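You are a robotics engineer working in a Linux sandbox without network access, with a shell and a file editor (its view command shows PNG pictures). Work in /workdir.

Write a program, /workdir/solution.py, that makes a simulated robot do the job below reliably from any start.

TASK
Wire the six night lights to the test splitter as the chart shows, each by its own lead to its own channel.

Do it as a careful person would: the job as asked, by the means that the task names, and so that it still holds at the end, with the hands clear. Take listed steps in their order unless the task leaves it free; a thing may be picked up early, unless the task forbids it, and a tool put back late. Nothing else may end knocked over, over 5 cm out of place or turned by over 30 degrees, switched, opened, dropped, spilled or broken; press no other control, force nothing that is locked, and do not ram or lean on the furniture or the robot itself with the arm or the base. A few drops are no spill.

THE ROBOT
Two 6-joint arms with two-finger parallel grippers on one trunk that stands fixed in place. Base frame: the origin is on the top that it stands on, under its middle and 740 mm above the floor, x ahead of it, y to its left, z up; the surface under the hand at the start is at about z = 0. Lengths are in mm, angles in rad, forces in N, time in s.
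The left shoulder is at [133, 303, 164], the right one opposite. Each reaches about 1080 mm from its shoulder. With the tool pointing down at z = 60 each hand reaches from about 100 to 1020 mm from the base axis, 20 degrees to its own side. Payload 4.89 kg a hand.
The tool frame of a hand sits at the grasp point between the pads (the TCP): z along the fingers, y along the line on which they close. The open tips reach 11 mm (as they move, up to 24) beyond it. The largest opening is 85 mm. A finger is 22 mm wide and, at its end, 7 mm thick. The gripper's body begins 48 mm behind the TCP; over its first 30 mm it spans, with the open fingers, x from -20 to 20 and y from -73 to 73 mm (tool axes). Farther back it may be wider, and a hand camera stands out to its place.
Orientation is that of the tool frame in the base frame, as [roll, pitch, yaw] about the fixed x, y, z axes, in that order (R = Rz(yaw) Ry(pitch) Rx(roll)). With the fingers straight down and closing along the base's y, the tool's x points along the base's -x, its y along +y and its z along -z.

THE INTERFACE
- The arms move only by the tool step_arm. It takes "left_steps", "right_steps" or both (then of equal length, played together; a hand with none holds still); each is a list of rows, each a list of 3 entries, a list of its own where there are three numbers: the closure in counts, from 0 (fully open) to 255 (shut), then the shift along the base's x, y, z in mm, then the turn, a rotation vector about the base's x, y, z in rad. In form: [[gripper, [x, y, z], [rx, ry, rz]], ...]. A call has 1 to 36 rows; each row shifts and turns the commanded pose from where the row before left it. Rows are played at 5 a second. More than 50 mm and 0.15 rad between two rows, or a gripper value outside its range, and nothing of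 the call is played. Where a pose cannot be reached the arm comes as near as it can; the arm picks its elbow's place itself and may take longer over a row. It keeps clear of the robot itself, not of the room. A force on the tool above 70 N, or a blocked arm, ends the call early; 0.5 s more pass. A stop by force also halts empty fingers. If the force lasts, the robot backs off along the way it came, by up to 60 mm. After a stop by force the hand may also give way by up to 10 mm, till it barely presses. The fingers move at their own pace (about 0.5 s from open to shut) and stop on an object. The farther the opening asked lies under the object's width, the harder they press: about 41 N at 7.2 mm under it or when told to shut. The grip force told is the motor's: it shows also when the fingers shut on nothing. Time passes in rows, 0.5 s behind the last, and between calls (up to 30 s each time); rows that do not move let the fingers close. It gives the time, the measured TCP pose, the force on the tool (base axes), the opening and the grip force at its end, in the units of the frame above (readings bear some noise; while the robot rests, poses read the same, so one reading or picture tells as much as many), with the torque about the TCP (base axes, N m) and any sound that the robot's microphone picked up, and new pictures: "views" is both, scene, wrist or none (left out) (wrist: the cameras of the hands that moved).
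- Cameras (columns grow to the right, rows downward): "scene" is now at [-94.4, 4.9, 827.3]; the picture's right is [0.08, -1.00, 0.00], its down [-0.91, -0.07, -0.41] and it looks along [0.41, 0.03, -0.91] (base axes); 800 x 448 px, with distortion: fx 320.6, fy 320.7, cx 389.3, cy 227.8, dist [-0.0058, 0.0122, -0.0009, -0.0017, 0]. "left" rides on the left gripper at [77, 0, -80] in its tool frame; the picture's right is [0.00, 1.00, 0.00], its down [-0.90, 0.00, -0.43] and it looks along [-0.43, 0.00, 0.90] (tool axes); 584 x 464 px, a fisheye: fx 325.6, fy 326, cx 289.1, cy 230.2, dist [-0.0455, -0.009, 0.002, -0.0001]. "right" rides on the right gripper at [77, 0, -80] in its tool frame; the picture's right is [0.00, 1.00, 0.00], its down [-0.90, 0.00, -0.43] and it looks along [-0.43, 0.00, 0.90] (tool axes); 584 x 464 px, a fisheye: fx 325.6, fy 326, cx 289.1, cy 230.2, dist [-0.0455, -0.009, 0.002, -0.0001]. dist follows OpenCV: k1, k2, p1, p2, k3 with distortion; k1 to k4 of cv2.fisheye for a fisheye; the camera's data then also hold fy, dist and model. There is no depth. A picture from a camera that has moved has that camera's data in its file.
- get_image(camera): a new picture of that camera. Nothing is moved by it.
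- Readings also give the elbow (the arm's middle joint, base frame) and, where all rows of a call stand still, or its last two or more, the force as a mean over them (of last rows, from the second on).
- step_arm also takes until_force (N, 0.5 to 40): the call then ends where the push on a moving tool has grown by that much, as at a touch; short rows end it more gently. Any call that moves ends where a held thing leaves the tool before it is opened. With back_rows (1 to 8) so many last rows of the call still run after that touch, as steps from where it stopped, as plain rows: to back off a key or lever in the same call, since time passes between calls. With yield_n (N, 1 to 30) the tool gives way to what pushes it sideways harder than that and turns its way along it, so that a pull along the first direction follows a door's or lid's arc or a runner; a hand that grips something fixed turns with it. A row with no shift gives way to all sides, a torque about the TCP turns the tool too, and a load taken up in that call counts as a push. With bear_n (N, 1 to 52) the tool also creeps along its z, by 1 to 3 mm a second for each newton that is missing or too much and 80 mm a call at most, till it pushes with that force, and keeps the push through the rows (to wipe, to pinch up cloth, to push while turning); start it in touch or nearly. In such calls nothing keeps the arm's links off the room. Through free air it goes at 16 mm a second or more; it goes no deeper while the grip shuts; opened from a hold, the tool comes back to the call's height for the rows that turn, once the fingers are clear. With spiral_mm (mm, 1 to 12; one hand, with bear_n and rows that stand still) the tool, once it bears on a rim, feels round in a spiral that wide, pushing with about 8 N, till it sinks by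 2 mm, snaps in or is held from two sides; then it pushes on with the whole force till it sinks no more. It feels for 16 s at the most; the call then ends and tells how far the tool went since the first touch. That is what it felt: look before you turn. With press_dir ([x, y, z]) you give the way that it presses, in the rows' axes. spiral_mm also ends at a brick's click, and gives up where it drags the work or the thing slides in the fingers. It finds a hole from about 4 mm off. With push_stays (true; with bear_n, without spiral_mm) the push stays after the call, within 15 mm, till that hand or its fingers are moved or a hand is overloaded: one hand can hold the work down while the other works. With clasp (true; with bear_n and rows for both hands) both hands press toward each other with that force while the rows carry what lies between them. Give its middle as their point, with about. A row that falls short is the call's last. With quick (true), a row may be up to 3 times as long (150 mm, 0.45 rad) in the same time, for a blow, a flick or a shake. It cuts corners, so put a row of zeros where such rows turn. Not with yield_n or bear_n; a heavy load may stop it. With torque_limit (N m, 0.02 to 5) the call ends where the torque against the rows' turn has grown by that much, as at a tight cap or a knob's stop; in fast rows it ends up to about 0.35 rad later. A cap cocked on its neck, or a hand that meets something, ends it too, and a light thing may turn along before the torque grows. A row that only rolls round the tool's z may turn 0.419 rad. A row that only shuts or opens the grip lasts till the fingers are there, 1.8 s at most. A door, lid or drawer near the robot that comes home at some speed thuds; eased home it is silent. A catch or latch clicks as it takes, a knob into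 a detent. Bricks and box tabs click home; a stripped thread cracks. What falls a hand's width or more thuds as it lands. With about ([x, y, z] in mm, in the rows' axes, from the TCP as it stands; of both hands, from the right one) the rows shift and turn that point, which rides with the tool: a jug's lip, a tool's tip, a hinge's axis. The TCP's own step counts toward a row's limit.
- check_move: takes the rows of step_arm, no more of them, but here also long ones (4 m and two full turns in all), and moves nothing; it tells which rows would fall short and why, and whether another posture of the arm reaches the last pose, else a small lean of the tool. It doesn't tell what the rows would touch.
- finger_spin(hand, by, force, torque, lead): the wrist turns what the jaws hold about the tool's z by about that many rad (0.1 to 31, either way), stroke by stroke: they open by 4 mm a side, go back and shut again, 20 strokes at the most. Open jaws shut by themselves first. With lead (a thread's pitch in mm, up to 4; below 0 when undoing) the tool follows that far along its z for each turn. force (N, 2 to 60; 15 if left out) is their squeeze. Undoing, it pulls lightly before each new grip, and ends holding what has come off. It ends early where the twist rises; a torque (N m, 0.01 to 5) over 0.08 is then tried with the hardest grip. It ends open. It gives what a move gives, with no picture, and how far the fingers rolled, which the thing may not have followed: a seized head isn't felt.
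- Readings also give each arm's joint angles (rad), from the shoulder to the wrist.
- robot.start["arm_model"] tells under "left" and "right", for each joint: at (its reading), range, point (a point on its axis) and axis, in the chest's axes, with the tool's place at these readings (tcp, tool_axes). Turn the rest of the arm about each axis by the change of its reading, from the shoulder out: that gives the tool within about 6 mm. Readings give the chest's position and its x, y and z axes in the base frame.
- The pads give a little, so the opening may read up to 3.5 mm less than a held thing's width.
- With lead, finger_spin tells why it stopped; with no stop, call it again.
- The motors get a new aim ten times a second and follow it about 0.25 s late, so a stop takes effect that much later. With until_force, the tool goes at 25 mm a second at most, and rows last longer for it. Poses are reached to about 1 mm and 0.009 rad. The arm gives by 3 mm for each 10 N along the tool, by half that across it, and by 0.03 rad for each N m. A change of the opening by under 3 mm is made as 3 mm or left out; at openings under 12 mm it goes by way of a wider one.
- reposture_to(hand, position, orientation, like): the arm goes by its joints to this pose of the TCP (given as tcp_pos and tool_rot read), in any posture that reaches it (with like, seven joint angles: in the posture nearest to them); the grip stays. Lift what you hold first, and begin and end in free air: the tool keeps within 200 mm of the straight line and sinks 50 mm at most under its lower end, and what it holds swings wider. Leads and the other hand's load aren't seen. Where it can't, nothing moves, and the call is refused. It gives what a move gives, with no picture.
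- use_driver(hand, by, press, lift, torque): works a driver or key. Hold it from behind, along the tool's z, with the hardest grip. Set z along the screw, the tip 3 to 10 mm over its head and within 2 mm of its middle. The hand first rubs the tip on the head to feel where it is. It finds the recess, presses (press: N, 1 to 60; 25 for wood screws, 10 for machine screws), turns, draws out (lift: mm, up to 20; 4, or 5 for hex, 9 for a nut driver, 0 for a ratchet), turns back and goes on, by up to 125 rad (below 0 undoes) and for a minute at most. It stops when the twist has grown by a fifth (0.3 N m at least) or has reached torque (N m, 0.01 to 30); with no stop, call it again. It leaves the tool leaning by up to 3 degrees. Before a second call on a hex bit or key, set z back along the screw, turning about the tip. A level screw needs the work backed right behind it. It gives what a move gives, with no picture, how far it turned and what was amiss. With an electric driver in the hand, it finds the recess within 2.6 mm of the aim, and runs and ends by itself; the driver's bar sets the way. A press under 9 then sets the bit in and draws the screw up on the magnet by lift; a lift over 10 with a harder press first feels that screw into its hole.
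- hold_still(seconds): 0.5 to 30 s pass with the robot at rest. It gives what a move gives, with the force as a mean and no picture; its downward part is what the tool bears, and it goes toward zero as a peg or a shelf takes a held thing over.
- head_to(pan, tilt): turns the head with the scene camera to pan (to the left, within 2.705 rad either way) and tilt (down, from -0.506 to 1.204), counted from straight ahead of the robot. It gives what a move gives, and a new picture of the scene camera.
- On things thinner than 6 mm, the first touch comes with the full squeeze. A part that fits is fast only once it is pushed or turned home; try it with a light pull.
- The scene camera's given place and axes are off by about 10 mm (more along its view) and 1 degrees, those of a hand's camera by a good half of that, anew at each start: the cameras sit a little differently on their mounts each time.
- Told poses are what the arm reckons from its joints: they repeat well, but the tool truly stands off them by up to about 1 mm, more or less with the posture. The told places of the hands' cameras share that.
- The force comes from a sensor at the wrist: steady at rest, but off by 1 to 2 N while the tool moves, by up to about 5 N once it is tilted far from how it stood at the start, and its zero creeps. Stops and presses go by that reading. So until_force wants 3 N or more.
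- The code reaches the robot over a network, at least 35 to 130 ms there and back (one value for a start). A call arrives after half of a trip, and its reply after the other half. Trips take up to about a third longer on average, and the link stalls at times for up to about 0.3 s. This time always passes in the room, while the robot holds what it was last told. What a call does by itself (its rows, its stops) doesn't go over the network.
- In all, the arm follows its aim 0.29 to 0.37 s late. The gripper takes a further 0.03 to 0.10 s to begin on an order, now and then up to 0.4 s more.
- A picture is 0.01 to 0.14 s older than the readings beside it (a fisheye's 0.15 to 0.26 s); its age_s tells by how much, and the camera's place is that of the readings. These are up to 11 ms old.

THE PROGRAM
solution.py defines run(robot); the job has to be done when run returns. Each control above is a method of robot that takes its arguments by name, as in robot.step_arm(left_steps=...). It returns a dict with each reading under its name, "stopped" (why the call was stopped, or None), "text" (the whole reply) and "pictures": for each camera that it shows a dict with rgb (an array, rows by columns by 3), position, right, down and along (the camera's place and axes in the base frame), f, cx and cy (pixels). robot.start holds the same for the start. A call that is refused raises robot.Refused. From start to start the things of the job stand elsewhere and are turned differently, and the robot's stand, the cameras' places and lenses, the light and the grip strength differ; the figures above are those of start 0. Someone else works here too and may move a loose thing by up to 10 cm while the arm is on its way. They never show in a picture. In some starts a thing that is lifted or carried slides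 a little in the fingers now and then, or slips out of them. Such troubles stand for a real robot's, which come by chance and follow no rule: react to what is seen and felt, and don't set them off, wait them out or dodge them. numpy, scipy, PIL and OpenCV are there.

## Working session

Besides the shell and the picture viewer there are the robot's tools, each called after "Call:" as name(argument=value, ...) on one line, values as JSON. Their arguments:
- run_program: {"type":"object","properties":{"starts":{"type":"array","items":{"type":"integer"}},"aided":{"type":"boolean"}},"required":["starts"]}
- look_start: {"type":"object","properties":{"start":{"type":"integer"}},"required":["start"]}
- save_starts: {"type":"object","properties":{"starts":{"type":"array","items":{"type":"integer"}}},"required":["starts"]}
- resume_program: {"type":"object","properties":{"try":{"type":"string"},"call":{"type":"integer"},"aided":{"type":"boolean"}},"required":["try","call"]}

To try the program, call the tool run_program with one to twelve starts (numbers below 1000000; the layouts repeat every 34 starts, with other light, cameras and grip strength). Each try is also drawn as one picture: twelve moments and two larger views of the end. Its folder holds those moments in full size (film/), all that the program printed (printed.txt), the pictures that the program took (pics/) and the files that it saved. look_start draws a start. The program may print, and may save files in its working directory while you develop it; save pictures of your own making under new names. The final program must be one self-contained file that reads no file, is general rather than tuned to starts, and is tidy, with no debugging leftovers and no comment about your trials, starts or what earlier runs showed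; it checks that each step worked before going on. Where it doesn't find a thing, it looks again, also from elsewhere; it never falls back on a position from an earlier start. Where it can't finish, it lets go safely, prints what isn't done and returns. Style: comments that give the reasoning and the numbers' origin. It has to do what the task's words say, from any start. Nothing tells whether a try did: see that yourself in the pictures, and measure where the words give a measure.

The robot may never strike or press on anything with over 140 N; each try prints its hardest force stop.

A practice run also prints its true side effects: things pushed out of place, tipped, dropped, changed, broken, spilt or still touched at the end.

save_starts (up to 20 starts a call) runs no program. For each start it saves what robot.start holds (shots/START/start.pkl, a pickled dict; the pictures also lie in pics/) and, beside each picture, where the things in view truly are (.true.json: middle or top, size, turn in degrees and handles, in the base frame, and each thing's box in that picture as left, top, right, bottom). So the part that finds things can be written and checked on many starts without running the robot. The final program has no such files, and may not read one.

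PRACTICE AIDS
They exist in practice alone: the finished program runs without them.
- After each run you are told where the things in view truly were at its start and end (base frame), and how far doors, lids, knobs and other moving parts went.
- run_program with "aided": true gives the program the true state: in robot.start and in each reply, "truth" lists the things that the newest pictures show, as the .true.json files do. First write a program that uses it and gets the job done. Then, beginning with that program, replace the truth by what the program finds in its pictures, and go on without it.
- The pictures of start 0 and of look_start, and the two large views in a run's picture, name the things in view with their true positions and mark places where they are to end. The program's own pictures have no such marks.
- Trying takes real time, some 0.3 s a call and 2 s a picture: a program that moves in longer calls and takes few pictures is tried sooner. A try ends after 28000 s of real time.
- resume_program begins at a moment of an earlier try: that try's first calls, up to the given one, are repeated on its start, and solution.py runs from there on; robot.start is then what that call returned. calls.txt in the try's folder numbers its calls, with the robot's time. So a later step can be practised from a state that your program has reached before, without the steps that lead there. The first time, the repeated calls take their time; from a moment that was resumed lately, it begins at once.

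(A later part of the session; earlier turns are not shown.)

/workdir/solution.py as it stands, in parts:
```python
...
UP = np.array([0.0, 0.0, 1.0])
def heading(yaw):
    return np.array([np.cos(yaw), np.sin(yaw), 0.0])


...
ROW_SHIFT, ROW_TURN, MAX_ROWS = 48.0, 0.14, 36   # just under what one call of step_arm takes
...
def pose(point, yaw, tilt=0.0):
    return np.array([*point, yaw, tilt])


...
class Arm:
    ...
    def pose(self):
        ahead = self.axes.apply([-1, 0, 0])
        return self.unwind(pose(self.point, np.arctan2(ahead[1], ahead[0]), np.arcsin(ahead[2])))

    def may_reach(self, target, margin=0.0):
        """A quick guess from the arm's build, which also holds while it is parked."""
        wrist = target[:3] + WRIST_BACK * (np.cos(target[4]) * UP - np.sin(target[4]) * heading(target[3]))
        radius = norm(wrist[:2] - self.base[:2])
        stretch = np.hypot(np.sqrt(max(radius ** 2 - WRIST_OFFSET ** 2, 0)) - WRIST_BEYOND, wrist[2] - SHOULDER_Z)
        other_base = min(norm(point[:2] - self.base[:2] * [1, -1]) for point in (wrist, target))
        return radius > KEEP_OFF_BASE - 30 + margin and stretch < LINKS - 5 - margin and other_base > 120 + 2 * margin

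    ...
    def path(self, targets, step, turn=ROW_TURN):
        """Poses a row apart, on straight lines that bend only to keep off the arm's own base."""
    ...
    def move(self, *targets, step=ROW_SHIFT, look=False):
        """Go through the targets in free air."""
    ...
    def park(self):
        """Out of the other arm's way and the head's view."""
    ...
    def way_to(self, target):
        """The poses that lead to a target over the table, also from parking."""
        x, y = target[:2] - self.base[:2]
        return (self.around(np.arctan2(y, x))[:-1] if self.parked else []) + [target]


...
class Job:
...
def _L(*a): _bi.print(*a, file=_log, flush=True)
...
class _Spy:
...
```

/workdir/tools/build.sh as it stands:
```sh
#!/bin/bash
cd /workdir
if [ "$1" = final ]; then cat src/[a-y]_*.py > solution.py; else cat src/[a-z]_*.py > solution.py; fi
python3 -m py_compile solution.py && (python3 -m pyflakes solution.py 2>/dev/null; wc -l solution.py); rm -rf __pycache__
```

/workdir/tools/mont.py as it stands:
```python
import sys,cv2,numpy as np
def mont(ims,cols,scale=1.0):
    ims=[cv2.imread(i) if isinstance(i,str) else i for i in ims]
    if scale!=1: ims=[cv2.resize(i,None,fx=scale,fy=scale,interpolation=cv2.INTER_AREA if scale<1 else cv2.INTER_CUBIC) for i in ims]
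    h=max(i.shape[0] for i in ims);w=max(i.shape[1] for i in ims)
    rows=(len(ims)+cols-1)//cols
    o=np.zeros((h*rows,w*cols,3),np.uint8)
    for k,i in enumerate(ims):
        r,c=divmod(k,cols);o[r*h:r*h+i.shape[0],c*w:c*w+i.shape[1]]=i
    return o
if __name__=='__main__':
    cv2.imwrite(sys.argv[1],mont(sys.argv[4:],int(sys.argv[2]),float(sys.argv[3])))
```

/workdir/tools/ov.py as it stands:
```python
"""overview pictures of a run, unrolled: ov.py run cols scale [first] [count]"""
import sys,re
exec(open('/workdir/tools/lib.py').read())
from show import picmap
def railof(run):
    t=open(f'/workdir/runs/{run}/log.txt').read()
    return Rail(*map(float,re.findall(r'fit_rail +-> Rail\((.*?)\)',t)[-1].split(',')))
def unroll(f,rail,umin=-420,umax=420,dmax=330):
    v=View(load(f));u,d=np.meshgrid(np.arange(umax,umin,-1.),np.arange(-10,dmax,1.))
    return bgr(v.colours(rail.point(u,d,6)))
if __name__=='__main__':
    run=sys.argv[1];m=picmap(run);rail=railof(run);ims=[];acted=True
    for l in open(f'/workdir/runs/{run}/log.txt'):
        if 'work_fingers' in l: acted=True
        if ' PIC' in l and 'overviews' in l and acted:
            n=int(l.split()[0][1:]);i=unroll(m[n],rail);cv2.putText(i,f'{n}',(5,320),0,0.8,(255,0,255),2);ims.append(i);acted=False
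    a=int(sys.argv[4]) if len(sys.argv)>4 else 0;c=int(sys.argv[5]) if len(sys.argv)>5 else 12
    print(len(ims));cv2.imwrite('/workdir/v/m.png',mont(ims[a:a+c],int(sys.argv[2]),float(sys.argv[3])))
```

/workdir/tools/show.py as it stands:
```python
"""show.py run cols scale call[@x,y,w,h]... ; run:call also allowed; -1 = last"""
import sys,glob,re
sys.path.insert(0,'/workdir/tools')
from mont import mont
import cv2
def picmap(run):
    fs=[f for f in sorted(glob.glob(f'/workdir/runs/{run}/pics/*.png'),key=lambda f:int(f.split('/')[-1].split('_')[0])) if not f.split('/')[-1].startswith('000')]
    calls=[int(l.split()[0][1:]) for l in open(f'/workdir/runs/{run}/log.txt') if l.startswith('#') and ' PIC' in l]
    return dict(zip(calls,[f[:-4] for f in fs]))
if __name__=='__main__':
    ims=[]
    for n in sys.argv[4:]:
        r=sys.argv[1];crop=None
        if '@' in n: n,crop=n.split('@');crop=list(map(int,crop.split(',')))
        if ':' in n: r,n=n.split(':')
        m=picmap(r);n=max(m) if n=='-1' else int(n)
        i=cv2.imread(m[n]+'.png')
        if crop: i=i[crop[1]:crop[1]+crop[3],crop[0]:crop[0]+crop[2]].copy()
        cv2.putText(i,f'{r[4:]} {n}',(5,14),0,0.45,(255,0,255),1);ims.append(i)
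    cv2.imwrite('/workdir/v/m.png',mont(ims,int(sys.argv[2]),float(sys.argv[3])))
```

View /workdir/v/m.png

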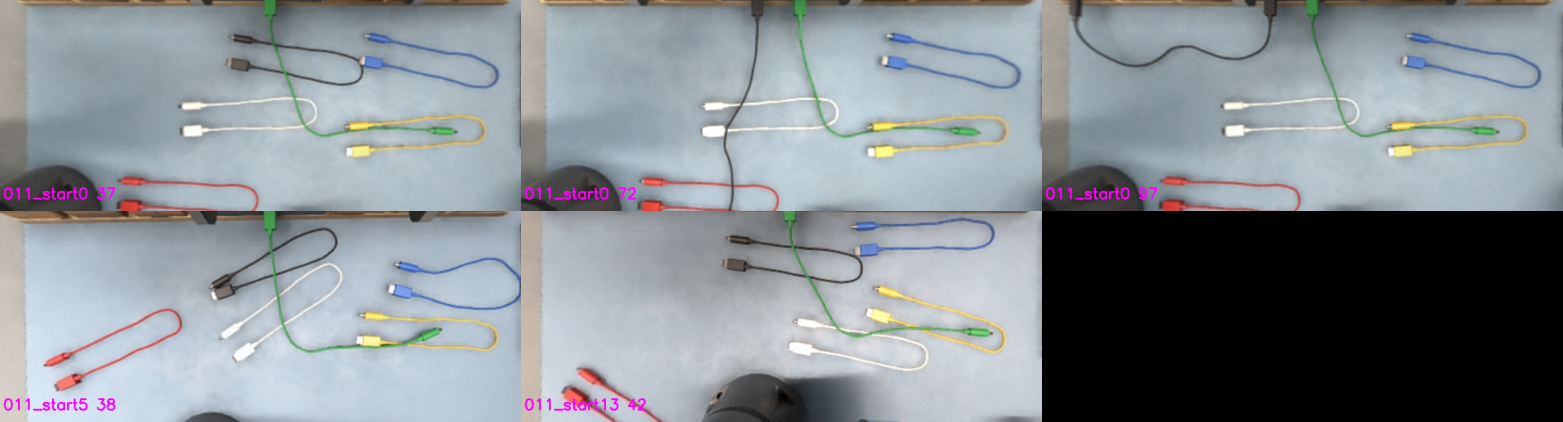

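View /workdir/v/n.png

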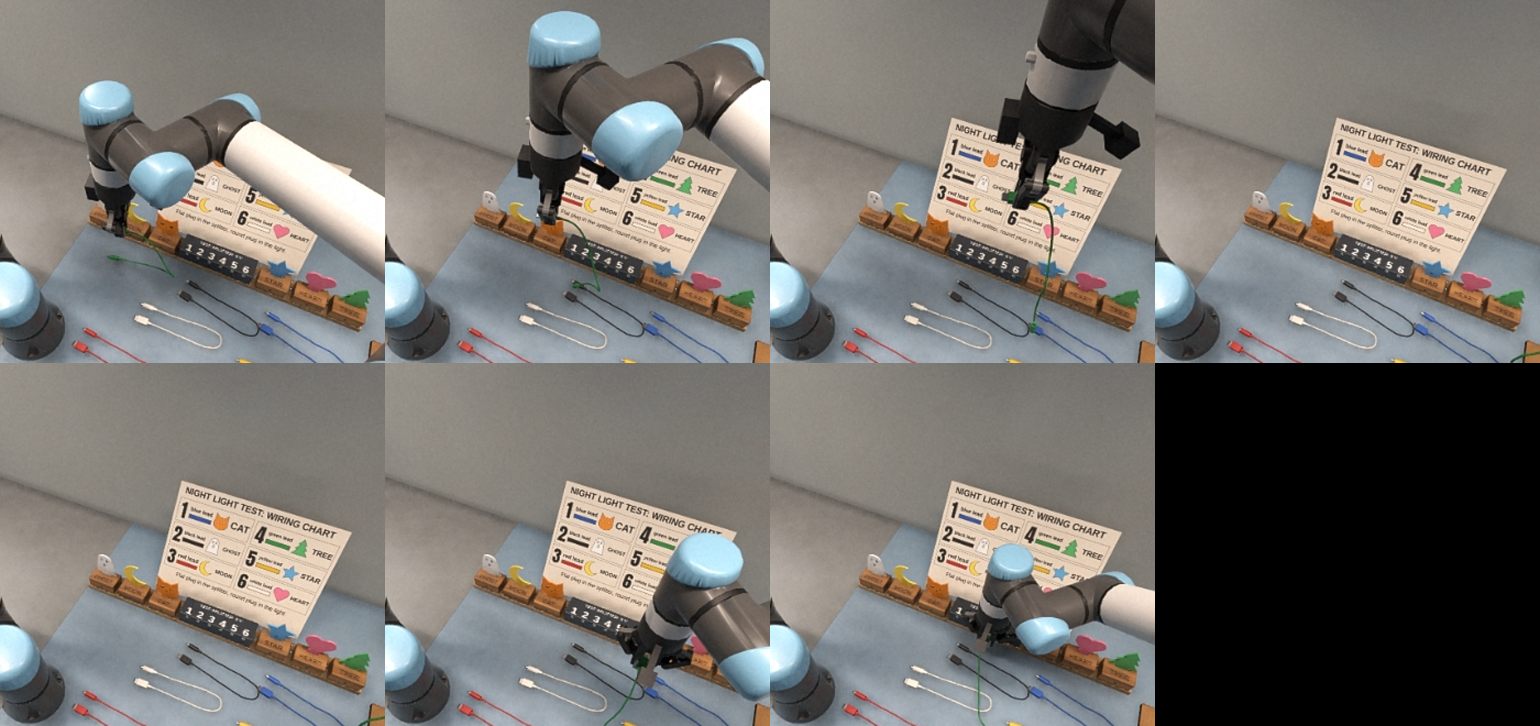

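```bash
cd /workdir && sed -n '/^#88 /,/^#108 /p' runs/010_start26/log.txt | cut -c1-190; grep -h -o "<[a-z]* flat \[[^>]*,-\?1[67][0-9]\] z[0-9]*>" runs/01[01]_*/log.txt | head; grep -h "green round" runs/011_*/log.txt | tail -4 | cut -c1-150; tail -22 runs/011_start0/log.txt | cut -c1-170 | head -14; python3 tools/show.py 010_start26 3 1.3 96@150,150,290,240 97@150,150,290,240 011_start0:-1@150,150,290,240
```

```text
#88 151.1s move<look_from<overviews<locate r [293.  299.9 280.3] F[ 0.6 -0.5  0.4] w84.7 PIC
   = find_plugs  -> [<green round [327. 294.] 95 s0.81>]
   = choose_hold  -> <right green round direct at [326.7 291.4  25.5] yaw 95 tilt 0 open 20.0 shift -2.5 cost 3.0>
#91 155.6s move<look_from r [326.8 291.9 109.5] F[ 0.  -0.4  0. ] w84.7 PIC
   = find_plugs  -> [<green round [328. 294.] 93 s0.86>]
   = choose_hold  -> <right green round direct at [327.7 291.4  25.5] yaw 93 tilt 0 open 20.0 shift -2.5 cost 3.3>
#93 157.9s move<take r [327.6 291.2  39.7] F[-0.2  0.  -0.2] w19.9
#94 159.5s feel<take r [327.9 291.1  25.2] F[ 0.  -0.5 -0.1] w19.9 uf6
#95 160.9s work_fingers<take r [327.8 291.1  25.1] F[ 0.4 -0.6  0.1] w11.5 PIC
#96 166.2s move<plug_in r [ 349.  -258.8   52.1] F[0.  0.  0.3] w11.9 tip[-18.47  -0.43  -0.05] rot[ 0.1 -0.  -0. ] PIC
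   = find_socket 11 [0.12 0.28] 0.8
#97 167.4s move<plug_in r [ 363.8 -257.    52. ] F[-0.5  0.1  0.2] w11.9 tip[-3.82  1.09 -0.2 ] rot[ 0.1  0.1 -0. ]
#98 168.4s move<plug_in r [ 363.3 -258.1   52.7] F[0.2 0.3 0.1] w11.5 tip[-4.25 -0.19  0.6 ] rot[-0.4 -0.1 -0.1]
#99 169.4s move<plug_in r [ 363.8 -258.1   51.6] F[ 1.   0.5 -0.6] w11.5 tip[-3.82 -0.04 -0.6 ] rot[ 0.1  0.1 -0.1]
#100 171.3s feel<plug_in r [ 369.6 -258.2   52.5] F[-0.6  0.8  2.9] w11.5 uf12 STOP tip[ 2.01 -0.14  0.35] rot[ 0.1 -0.  -0.1]
#101 172.3s move<plug_in r [ 363.9 -257.7   53.8] F[0.5 0.4 0. ] w11.5 tip[-3.69  0.36  1.65] rot[ 0.1 -0.  -0.1]
#102 173.3s move<plug_in r [ 363.2 -258.1   54.4] F[ 0.7  0.3 -0.8] w11.5 tip[-4.42 -0.04  2.2 ] rot[ 0.1  0.1 -0.1]
#103 176.0s feel<plug_in r [ 372.5 -258.3   53.2] F[-1.8 -0.1  0. ] w11.5 uf12 STOP tip[ 4.64 -0.18  0.7 ] rot[0.1 0.8 0. ]
#104 178.3s feel<plug_in r [ 374.2 -258.    53.5] F[-1.9  0.1  0.8] w11.5 uf25 STOP tip[5.89 0.09 0.43] rot[ 0.1  2.1 -0. ]
#105 182.7s feel<plug_in r [ 384.6 -258.    54.7] F[-1.9 -0.4  0.2] w11.5 uf40 STOP tip[13.5  -0.14 -1.36] rot[-0.6  9.5  0. ]
#106 184.1s move<plug_in r [ 363.2 -257.9   50.5] F[ 1.   0.4 -0.1] w11.5 tip[-4.39  0.19 -1.65] rot[ 0.1 -0.  -0. ]
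#107 187.6s feel<plug_in r [ 378.4 -257.7   51. ] F[-0.4 -1.3  5.2] w11.9 uf12 STOP tip[10.89  0.3  -1.05] rot[-0.1 -0.2 -0.1]
#108 190.3s feel<plug_in r [ 384.  -258.    51.4] F[-1.8 -0.2  0.9] w11.5 uf25 STOP tip[16.18 -0.04 -1.05] rot[-0.2  0.7 -0.1]
   = find_plugs  -> [<green round [318. 622.] 82 s0.87> <green flat [278. 626.] 83 s0.86>]
   = find_plugs  -> [<green round [403. 657.] 117 s0.81> <green flat [368. 638.] 115 s0.78>]
   = find_plugs  -> [<green round [403. 657.] 117 s0.81> <green flat [368. 638.] 116 s0.78>]
   = find_plugs  -> [<green round [402. 660.] 118 s0.88> <green flat [367. 640.] 119 s0.86>]
#124 213.8s move<plug_in<_exp r [ 361.5 -257.5   50.6] F[ 0.6 -0.3 -0.7] w12.0 tip[-4.09  0.36  3.77] rot[-0.1 -0.1 -0. ]
#125 214.7s move<plug_in<_exp r [ 362.  -257.4   51.4] F[ 0.4 -0.3 -1.2] w12.0 tip[-3.59  0.52  4.57] rot[-0.1 -0.1  0.1]
#126 215.7s move<plug_in<_exp r [ 361.5 -258.7   50.8] F[ 0.1  0.1 -0.7] w12.0 tip[-4.13 -0.73  3.88] rot[ 0.3  0.1 -0. ]
#127 217.7s feel<plug_in<_exp r [ 365.9 -258.5   50.5] F[-2.6 -0.1 -0.3] w12.0 uf12 STOP tip[ 0.14 -0.65  3.33] rot[-0.2  0.6 -0. ]
#128 221.9s move<plug_in<_exp r [ 193.1 -200.4   41.1] F[-0.3 -0.7  0.2] w12.0
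#129 223.8s feel<set_down<plug_in r [ 194.2 -199.9   26.9] F[-0.3 -0.1  0. ] w12.0 uf5 STOP
#130 225.2s work_fingers<let_go<set_down<plug_in r [ 194.1 -200.    26.9] F[-0.3  0.2  0.1] w18.5
#131 226.5s move<let_go<set_down<plug_in r [ 193.8 -199.9  109.4] F[ 0.1 -0.1 -0.3] w18.5
Traceback (most recent call last):
  File "solution.py", line 1111, in run
    try: _exp(_Spy(robot))
         ~~~~^^^^^^^^^^^^^
  File "solution.py", line 1108, in _exp
    job.advance(colour)Traceback (most recent call last):
  File "/workdir/tools/show.py", line 17, in <module>
    i=cv2.imread(m[n]+'.png')
                 ~^^^
KeyError: 97
```

```bash
cd /workdir && sed -n '/^#97 /,$p' runs/011_start0/log.txt | grep -v "move<plug_in.*tip\[-[345]" | cut -c1-190 | head -26; python3 tools/show.py 010_start26 3 1.7 91@150,130,290,260 95@150,130,290,260 96@150,130,290,260 $(grep " PIC" runs/011_start0/log.txt | tail -3 | awk '{printf "011_start0:%s@150,130,290,260 ", substr($1,2)}')
```

```text
#97 174.6s move<look_from<overviews<_exp r [293.2  10.5 279.8] F[-0.1 -0.1  0.2] w85.3 PIC
#99 177.6s move<look_from<overviews<locate r [294.5 299.9 279.7] F[ 0.3 -0.5  0.8] w85.3 PIC
   = find_plugs  -> []
#101 179.9s move<look_from<overviews<locate r [293.2 150.5 280. ] F[-0.4 -0.2  0.4] w85.3 PIC
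   = find_plugs  -> [<green round [ 193. -205.] -95 s0.83>]
   = choose_hold  -> <right green round direct at [ 193.6 -196.3   25.5] yaw -95 tilt 0 open 20.0 shift -9.0 cost 3.8>
#104 184.2s move<look_from<_exp r [ 193.4 -196.1  110.1] F[0.2 0.  0.1] w85.3 PIC
   = find_plugs  -> [<green round [ 193. -207.] -95 s0.86>]
   = choose_hold  -> <right green round direct at [ 193.4 -200.    26.9] yaw -95 tilt 12 open 20.0 shift -2.5 cost 3.7>
#106 186.6s move<take<_exp r [ 193.5 -200.3   40.9] F[-0.3 -0.3  0.5] w19.5
#107 188.1s feel<take<_exp r [ 194.5 -199.9   26.8] F[-0.3  0.   0.7] w19.5 uf6
#108 189.5s work_fingers<take<_exp r [ 194.4 -199.8   26.8] F[-0.1  0.   0.8] w12.0 PIC
#109 193.9s move<plug_in<_exp r [ 346.5 -257.6   46.8] F[ 0.4 -0.2 -0.7] w12.0 tip[-18.85  -0.13  -0.06] rot[-0.4 -0.  -0.1] PIC
   = find_socket 11 [ 0.25 -0.32] 0.84
#113 199.2s feel<plug_in<_exp r [ 365.8 -258.2   46.2] F[-1.1 -0.6 -1. ] w12.0 uf12 STOP tip[ 0.05 -0.37 -0.94] rot[-0.1  0.5 -0.1]
#115 202.1s feel<plug_in<_exp r [ 365.9 -258.2   49.1] F[-1.6 -0.2 -0.5] w12.0 uf12 STOP tip[ 0.14 -0.4   1.93] rot[-0.   0.6 -0.2]
#117 205.0s feel<plug_in<_exp r [ 365.8 -257.6   44.7] F[-1.7 -0.4 -0.8] w12.0 uf12 STOP tip[ 0.1   0.13 -2.36] rot[-0.2  0.4 -0.2]
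#119 207.9s feel<plug_in<_exp r [ 366.1 -256.5   46.6] F[-1.  0. -1.] w12.0 uf12 STOP tip[ 0.34  1.42 -0.57] rot[-0.1  0.6  0.1]
#123 212.8s feel<plug_in<_exp r [ 365.9 -259.2   46.6] F[-1.2  0.1 -1. ] w12.0 uf12 STOP tip[ 0.14 -1.28 -0.57] rot[ 0.1  0.6 -0. ]
#127 217.7s feel<plug_in<_exp r [ 365.9 -258.5   50.5] F[-2.6 -0.1 -0.3] w12.0 uf12 STOP tip[ 0.14 -0.65  3.33] rot[-0.2  0.6 -0. ]
#128 221.9s move<plug_in<_exp r [ 193.1 -200.4   41.1] F[-0.3 -0.7  0.2] w12.0
#129 223.8s feel<set_down<plug_in r [ 194.2 -199.9   26.9] F[-0.3 -0.1  0. ] w12.0 uf5 STOP
#130 225.2s work_fingers<let_go<set_down<plug_in r [ 194.1 -200.    26.9] F[-0.3  0.2  0.1] w18.5
#131 226.5s move<let_go<set_down<plug_in r [ 193.8 -199.9  109.4] F[ 0.1 -0.1 -0.3] w18.5
Traceback (most recent call last):
  File "solution.py", line 1111, in run
```

View /workdir/v/m.png

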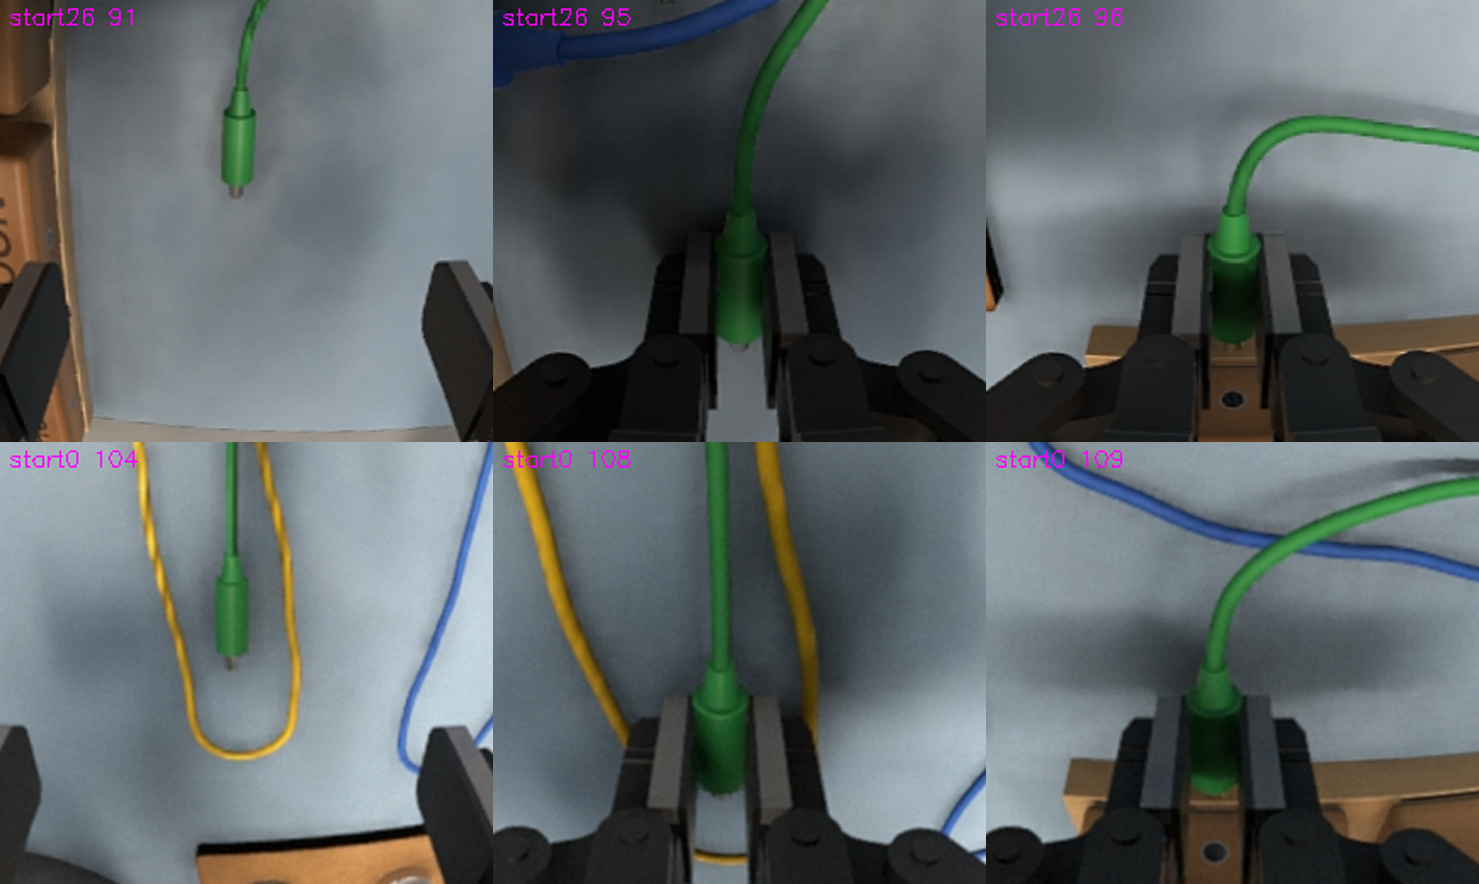

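```bash
cd /workdir && python3 tools/ov.py 010_start2 3 0.62 0 9
```

```text
10
```

View /workdir/v/m.png

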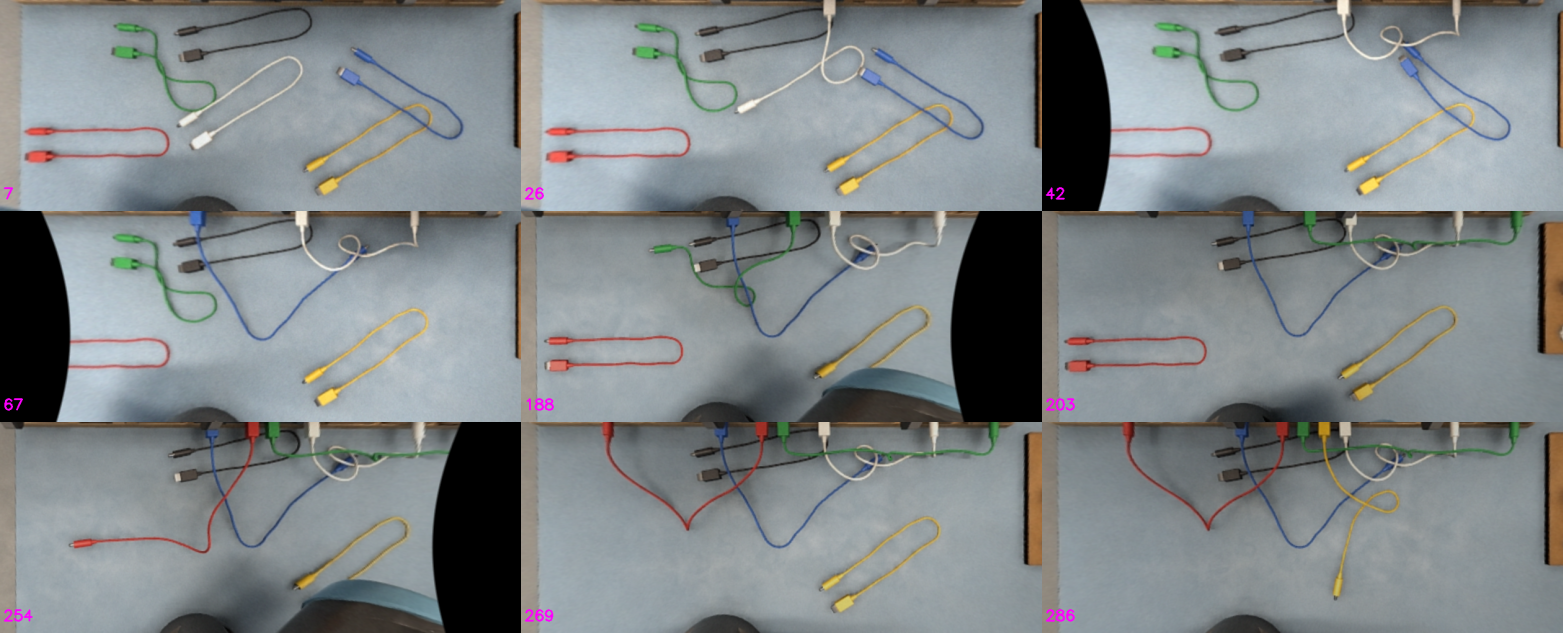

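```bash
cd /workdir && cat > /tmp/exp.py <<'E'

def _exp(robot):
    job = Job(robot)
    for arm in job.arms: arm.park()
    L, R = job.arms
    def limit(arm, pre, line):
        rows = arm.rows(arm.path(pre, 4 * ROW_SHIFT, 5 * ROW_TURN) + line)
        n0 = len(rows) - len(line)
        t = robot.check_move(**{arm.hand + '_steps': rows[:36]})['text']
        m = _re.search(r'\(row (\d+): (.*?);', t)
        if 'fall short' not in t: return None, ''
        if not m: return -9, t[:200]
        return int(m.group(1)) - 1 - n0, m.group(2)[:40]
    L.move(*L.way_to(pose([450, 420, 300], 0))); L.parked = False
    for tilt in (0, -20):
        for az in (-40, 0, 40):
            out = []
            for z in (60, 120, 180, 240, 300, 400, 480):
                rs = np.arange(300, 59, -10)
                k, why = limit(L, [pose(L.base + 400 * heading(np.radians(az)) + z * UP, 0, np.radians(tilt))], [pose(L.base + r * heading(np.radians(az)) + z * UP, 0, np.radians(tilt)) for r in rs])
                out.append((z, None if k is None else int(rs[k]) if k >= 0 else k)); _L(tilt, az, z, k, why)
            _L('INNER', tilt, az, out)
    L.park()
    R.move(*R.way_to(pose([300, 0, 300], 0))); R.parked = False
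    for z in (300, 400, 480):
        out = []
        for y in (-150, -75, 0, 75, 150, 225, 280):
            xs = np.arange(200, -121, -15)
            k, why = limit(R, [pose([250, min(y, 150), z], 0)], [pose([x, y, z], 0) for x in xs])
            out.append((y, None if k is None else int(xs[k]) if k >= 0 else k, why[:22]))
        _L('TRUNK', z, out)
    for z in (240, 360, 480):
        rs = np.arange(640, 900, 10)
        k, why = limit(R, [], [pose(R.base + r * heading(1.2) + z * UP, 0) for r in rs])
        _L('OUTER', z, rs[k], next(r for r in rs if not R.may_reach(pose(R.base + r * heading(1.2) + z * UP, 0))))
    robot.head_to(pan=0.0, tilt=1.2)
def run(robot):
    try: _exp(_Spy(robot))
    except Exception: _L(_tb.format_exc())
E
tools/build.sh && cat /tmp/exp.py >> solution.py
```

```text
1075 solution.py
```

Call:
run_program(starts=[13], aided=true)

```text
start 13: the program ran to its end; ended at 35 s after 72 calls; force stops 0; side effects: none; picture: runs/012_start13/film.png
truly, at the start (base frame, mm): black lead middle [313.0, 336.0, 2.0]; black flat plug middle [308.0, 453.0, 6.0], turned 173.0 degrees; black round plug middle [347.0, 448.0, 6.0], turned 173.0 degrees; red lead middle [48.0, 600.0, 2.0]; red flat plug middle [96.0, 707.0, 6.0], turned 146.0 degrees; red round plug middle [129.0, 685.0, 6.0], turned 146.0 degrees; blue lead middle [359.0, 133.0, 2.0]; blue flat plug middle [333.0, 245.0, 6.0], turned -174.0 degrees; blue round plug middle [370.0, 251.0, 6.0], turned -177.0 degrees; yellow lead middle [216.0, 110.0, 2.0]; yellow flat plug middle [229.0, 226.0, 6.0], turned 164.0 degrees; yellow round plug middle [268.0, 215.0, 6.0], turned 164.0 degrees; white lead middle [177.0, 231.0, 2.0]; white flat plug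 middle [177.0, 347.0, 6.0], turned 170.0 degrees; white round plug middle [217.0, 341.0, 6.0], turned 170.0 degrees; green lead middle [281.0, 512.0, 2.0]
truly, at the end (base frame, mm): black lead middle [313.0, 336.0, 2.0]; black flat plug middle [308.0, 453.0, 6.0], turned 173.0 degrees; black round plug middle [347.0, 448.0, 6.0], turned 173.0 degrees; red lead middle [48.0, 600.0, 2.0]; red flat plug middle [96.0, 707.0, 6.0], turned 146.0 degrees; red round plug middle [129.0, 685.0, 6.0], turned 146.0 degrees; blue lead middle [359.0, 133.0, 2.0]; blue flat plug middle [333.0, 245.0, 6.0], turned -174.0 degrees; blue round plug middle [370.0, 251.0, 6.0], turned -177.0 degrees; yellow lead middle [216.0, 110.0, 2.0]; yellow flat plug middle [229.0, 226.0, 6.0], turned 164.0 degrees; yellow round plug middle [268.0, 215.0, 6.0], turned 164.0 degrees; white lead middle [177.0, 231.0, 2.0]; white flat plug middle [177.0, 347.0, 6.0], turned 170.0 degrees; white round plug middle [217.0, 341.0, 6.0], turned 170.0 degrees; green lead middle [281.0, 512.0, 2.0]
```

```bash
cd /workdir && grep -E "INNER|TRUNK|OUTER|Error" runs/012_start13/log.txt | cut -c1-330; grep -E "^0 0 " runs/012_start13/log.txt
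```

```text
INNER 0 -40 [(60, 220), (120, 210), (180, 160), (240, 140), (300, 130), (400, 130), (480, 130)]
INNER 0 0 [(60, 210), (120, 190), (180, 200), (240, 200), (300, 190), (400, 140), (480, 130)]
INNER 0 40 [(60, 210), (120, 200), (180, 190), (240, 160), (300, 130), (400, 130), (480, 130)]
INNER -20 -40 [(60, 180), (120, 160), (180, 150), (240, 120), (300, 80), (400, 70), (480, None)]
INNER -20 0 [(60, 140), (120, 150), (180, 150), (240, 110), (300, 100), (400, 60), (480, None)]
INNER -20 40 [(60, 140), (120, 150), (180, 130), (240, 120), (300, 100), (400, None), (480, None)]
TRUNK 300 [(-150, None, ''), (-75, -40, 'the arm would meet the'), (0, 35, 'the arm would meet the'), (75, -40, 'the arm would meet the'), (150, -55, 'the arm would meet the'), (225, None, ''), (280, None, '')]
TRUNK 400 [(-150, None, ''), (-75, -55, 'the arm would meet the'), (0, 5, 'the arm would meet the'), (75, -55, 'the arm would meet the'), (150, -85, 'the arm would meet the'), (225, None, ''), (280, None, '')]
TRUNK 480 [(-150, None, ''), (-75, -85, 'the arm would meet the'), (0, -10, 'the arm would meet the'), (75, -85, 'the arm would meet the'), (150, -115, 'the arm would meet the'), (225, None, ''), (280, -100, 'joint 3 at its end (1 ')]
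OUTER 240 870 860
OUTER 360 810 800
OUTER 480 720 710
0 0 60 9 the arm would meet the robot's body
0 0 120 11 the arm would meet the robot's body
0 0 180 10 the arm would meet the robot's body
0 0 240 10 the arm would meet the robot's body
0 0 300 11 the arm would meet the robot's body
0 0 400 16 the arm would meet the robot's body
0 0 480 17 the arm can't take that pose from this p
```

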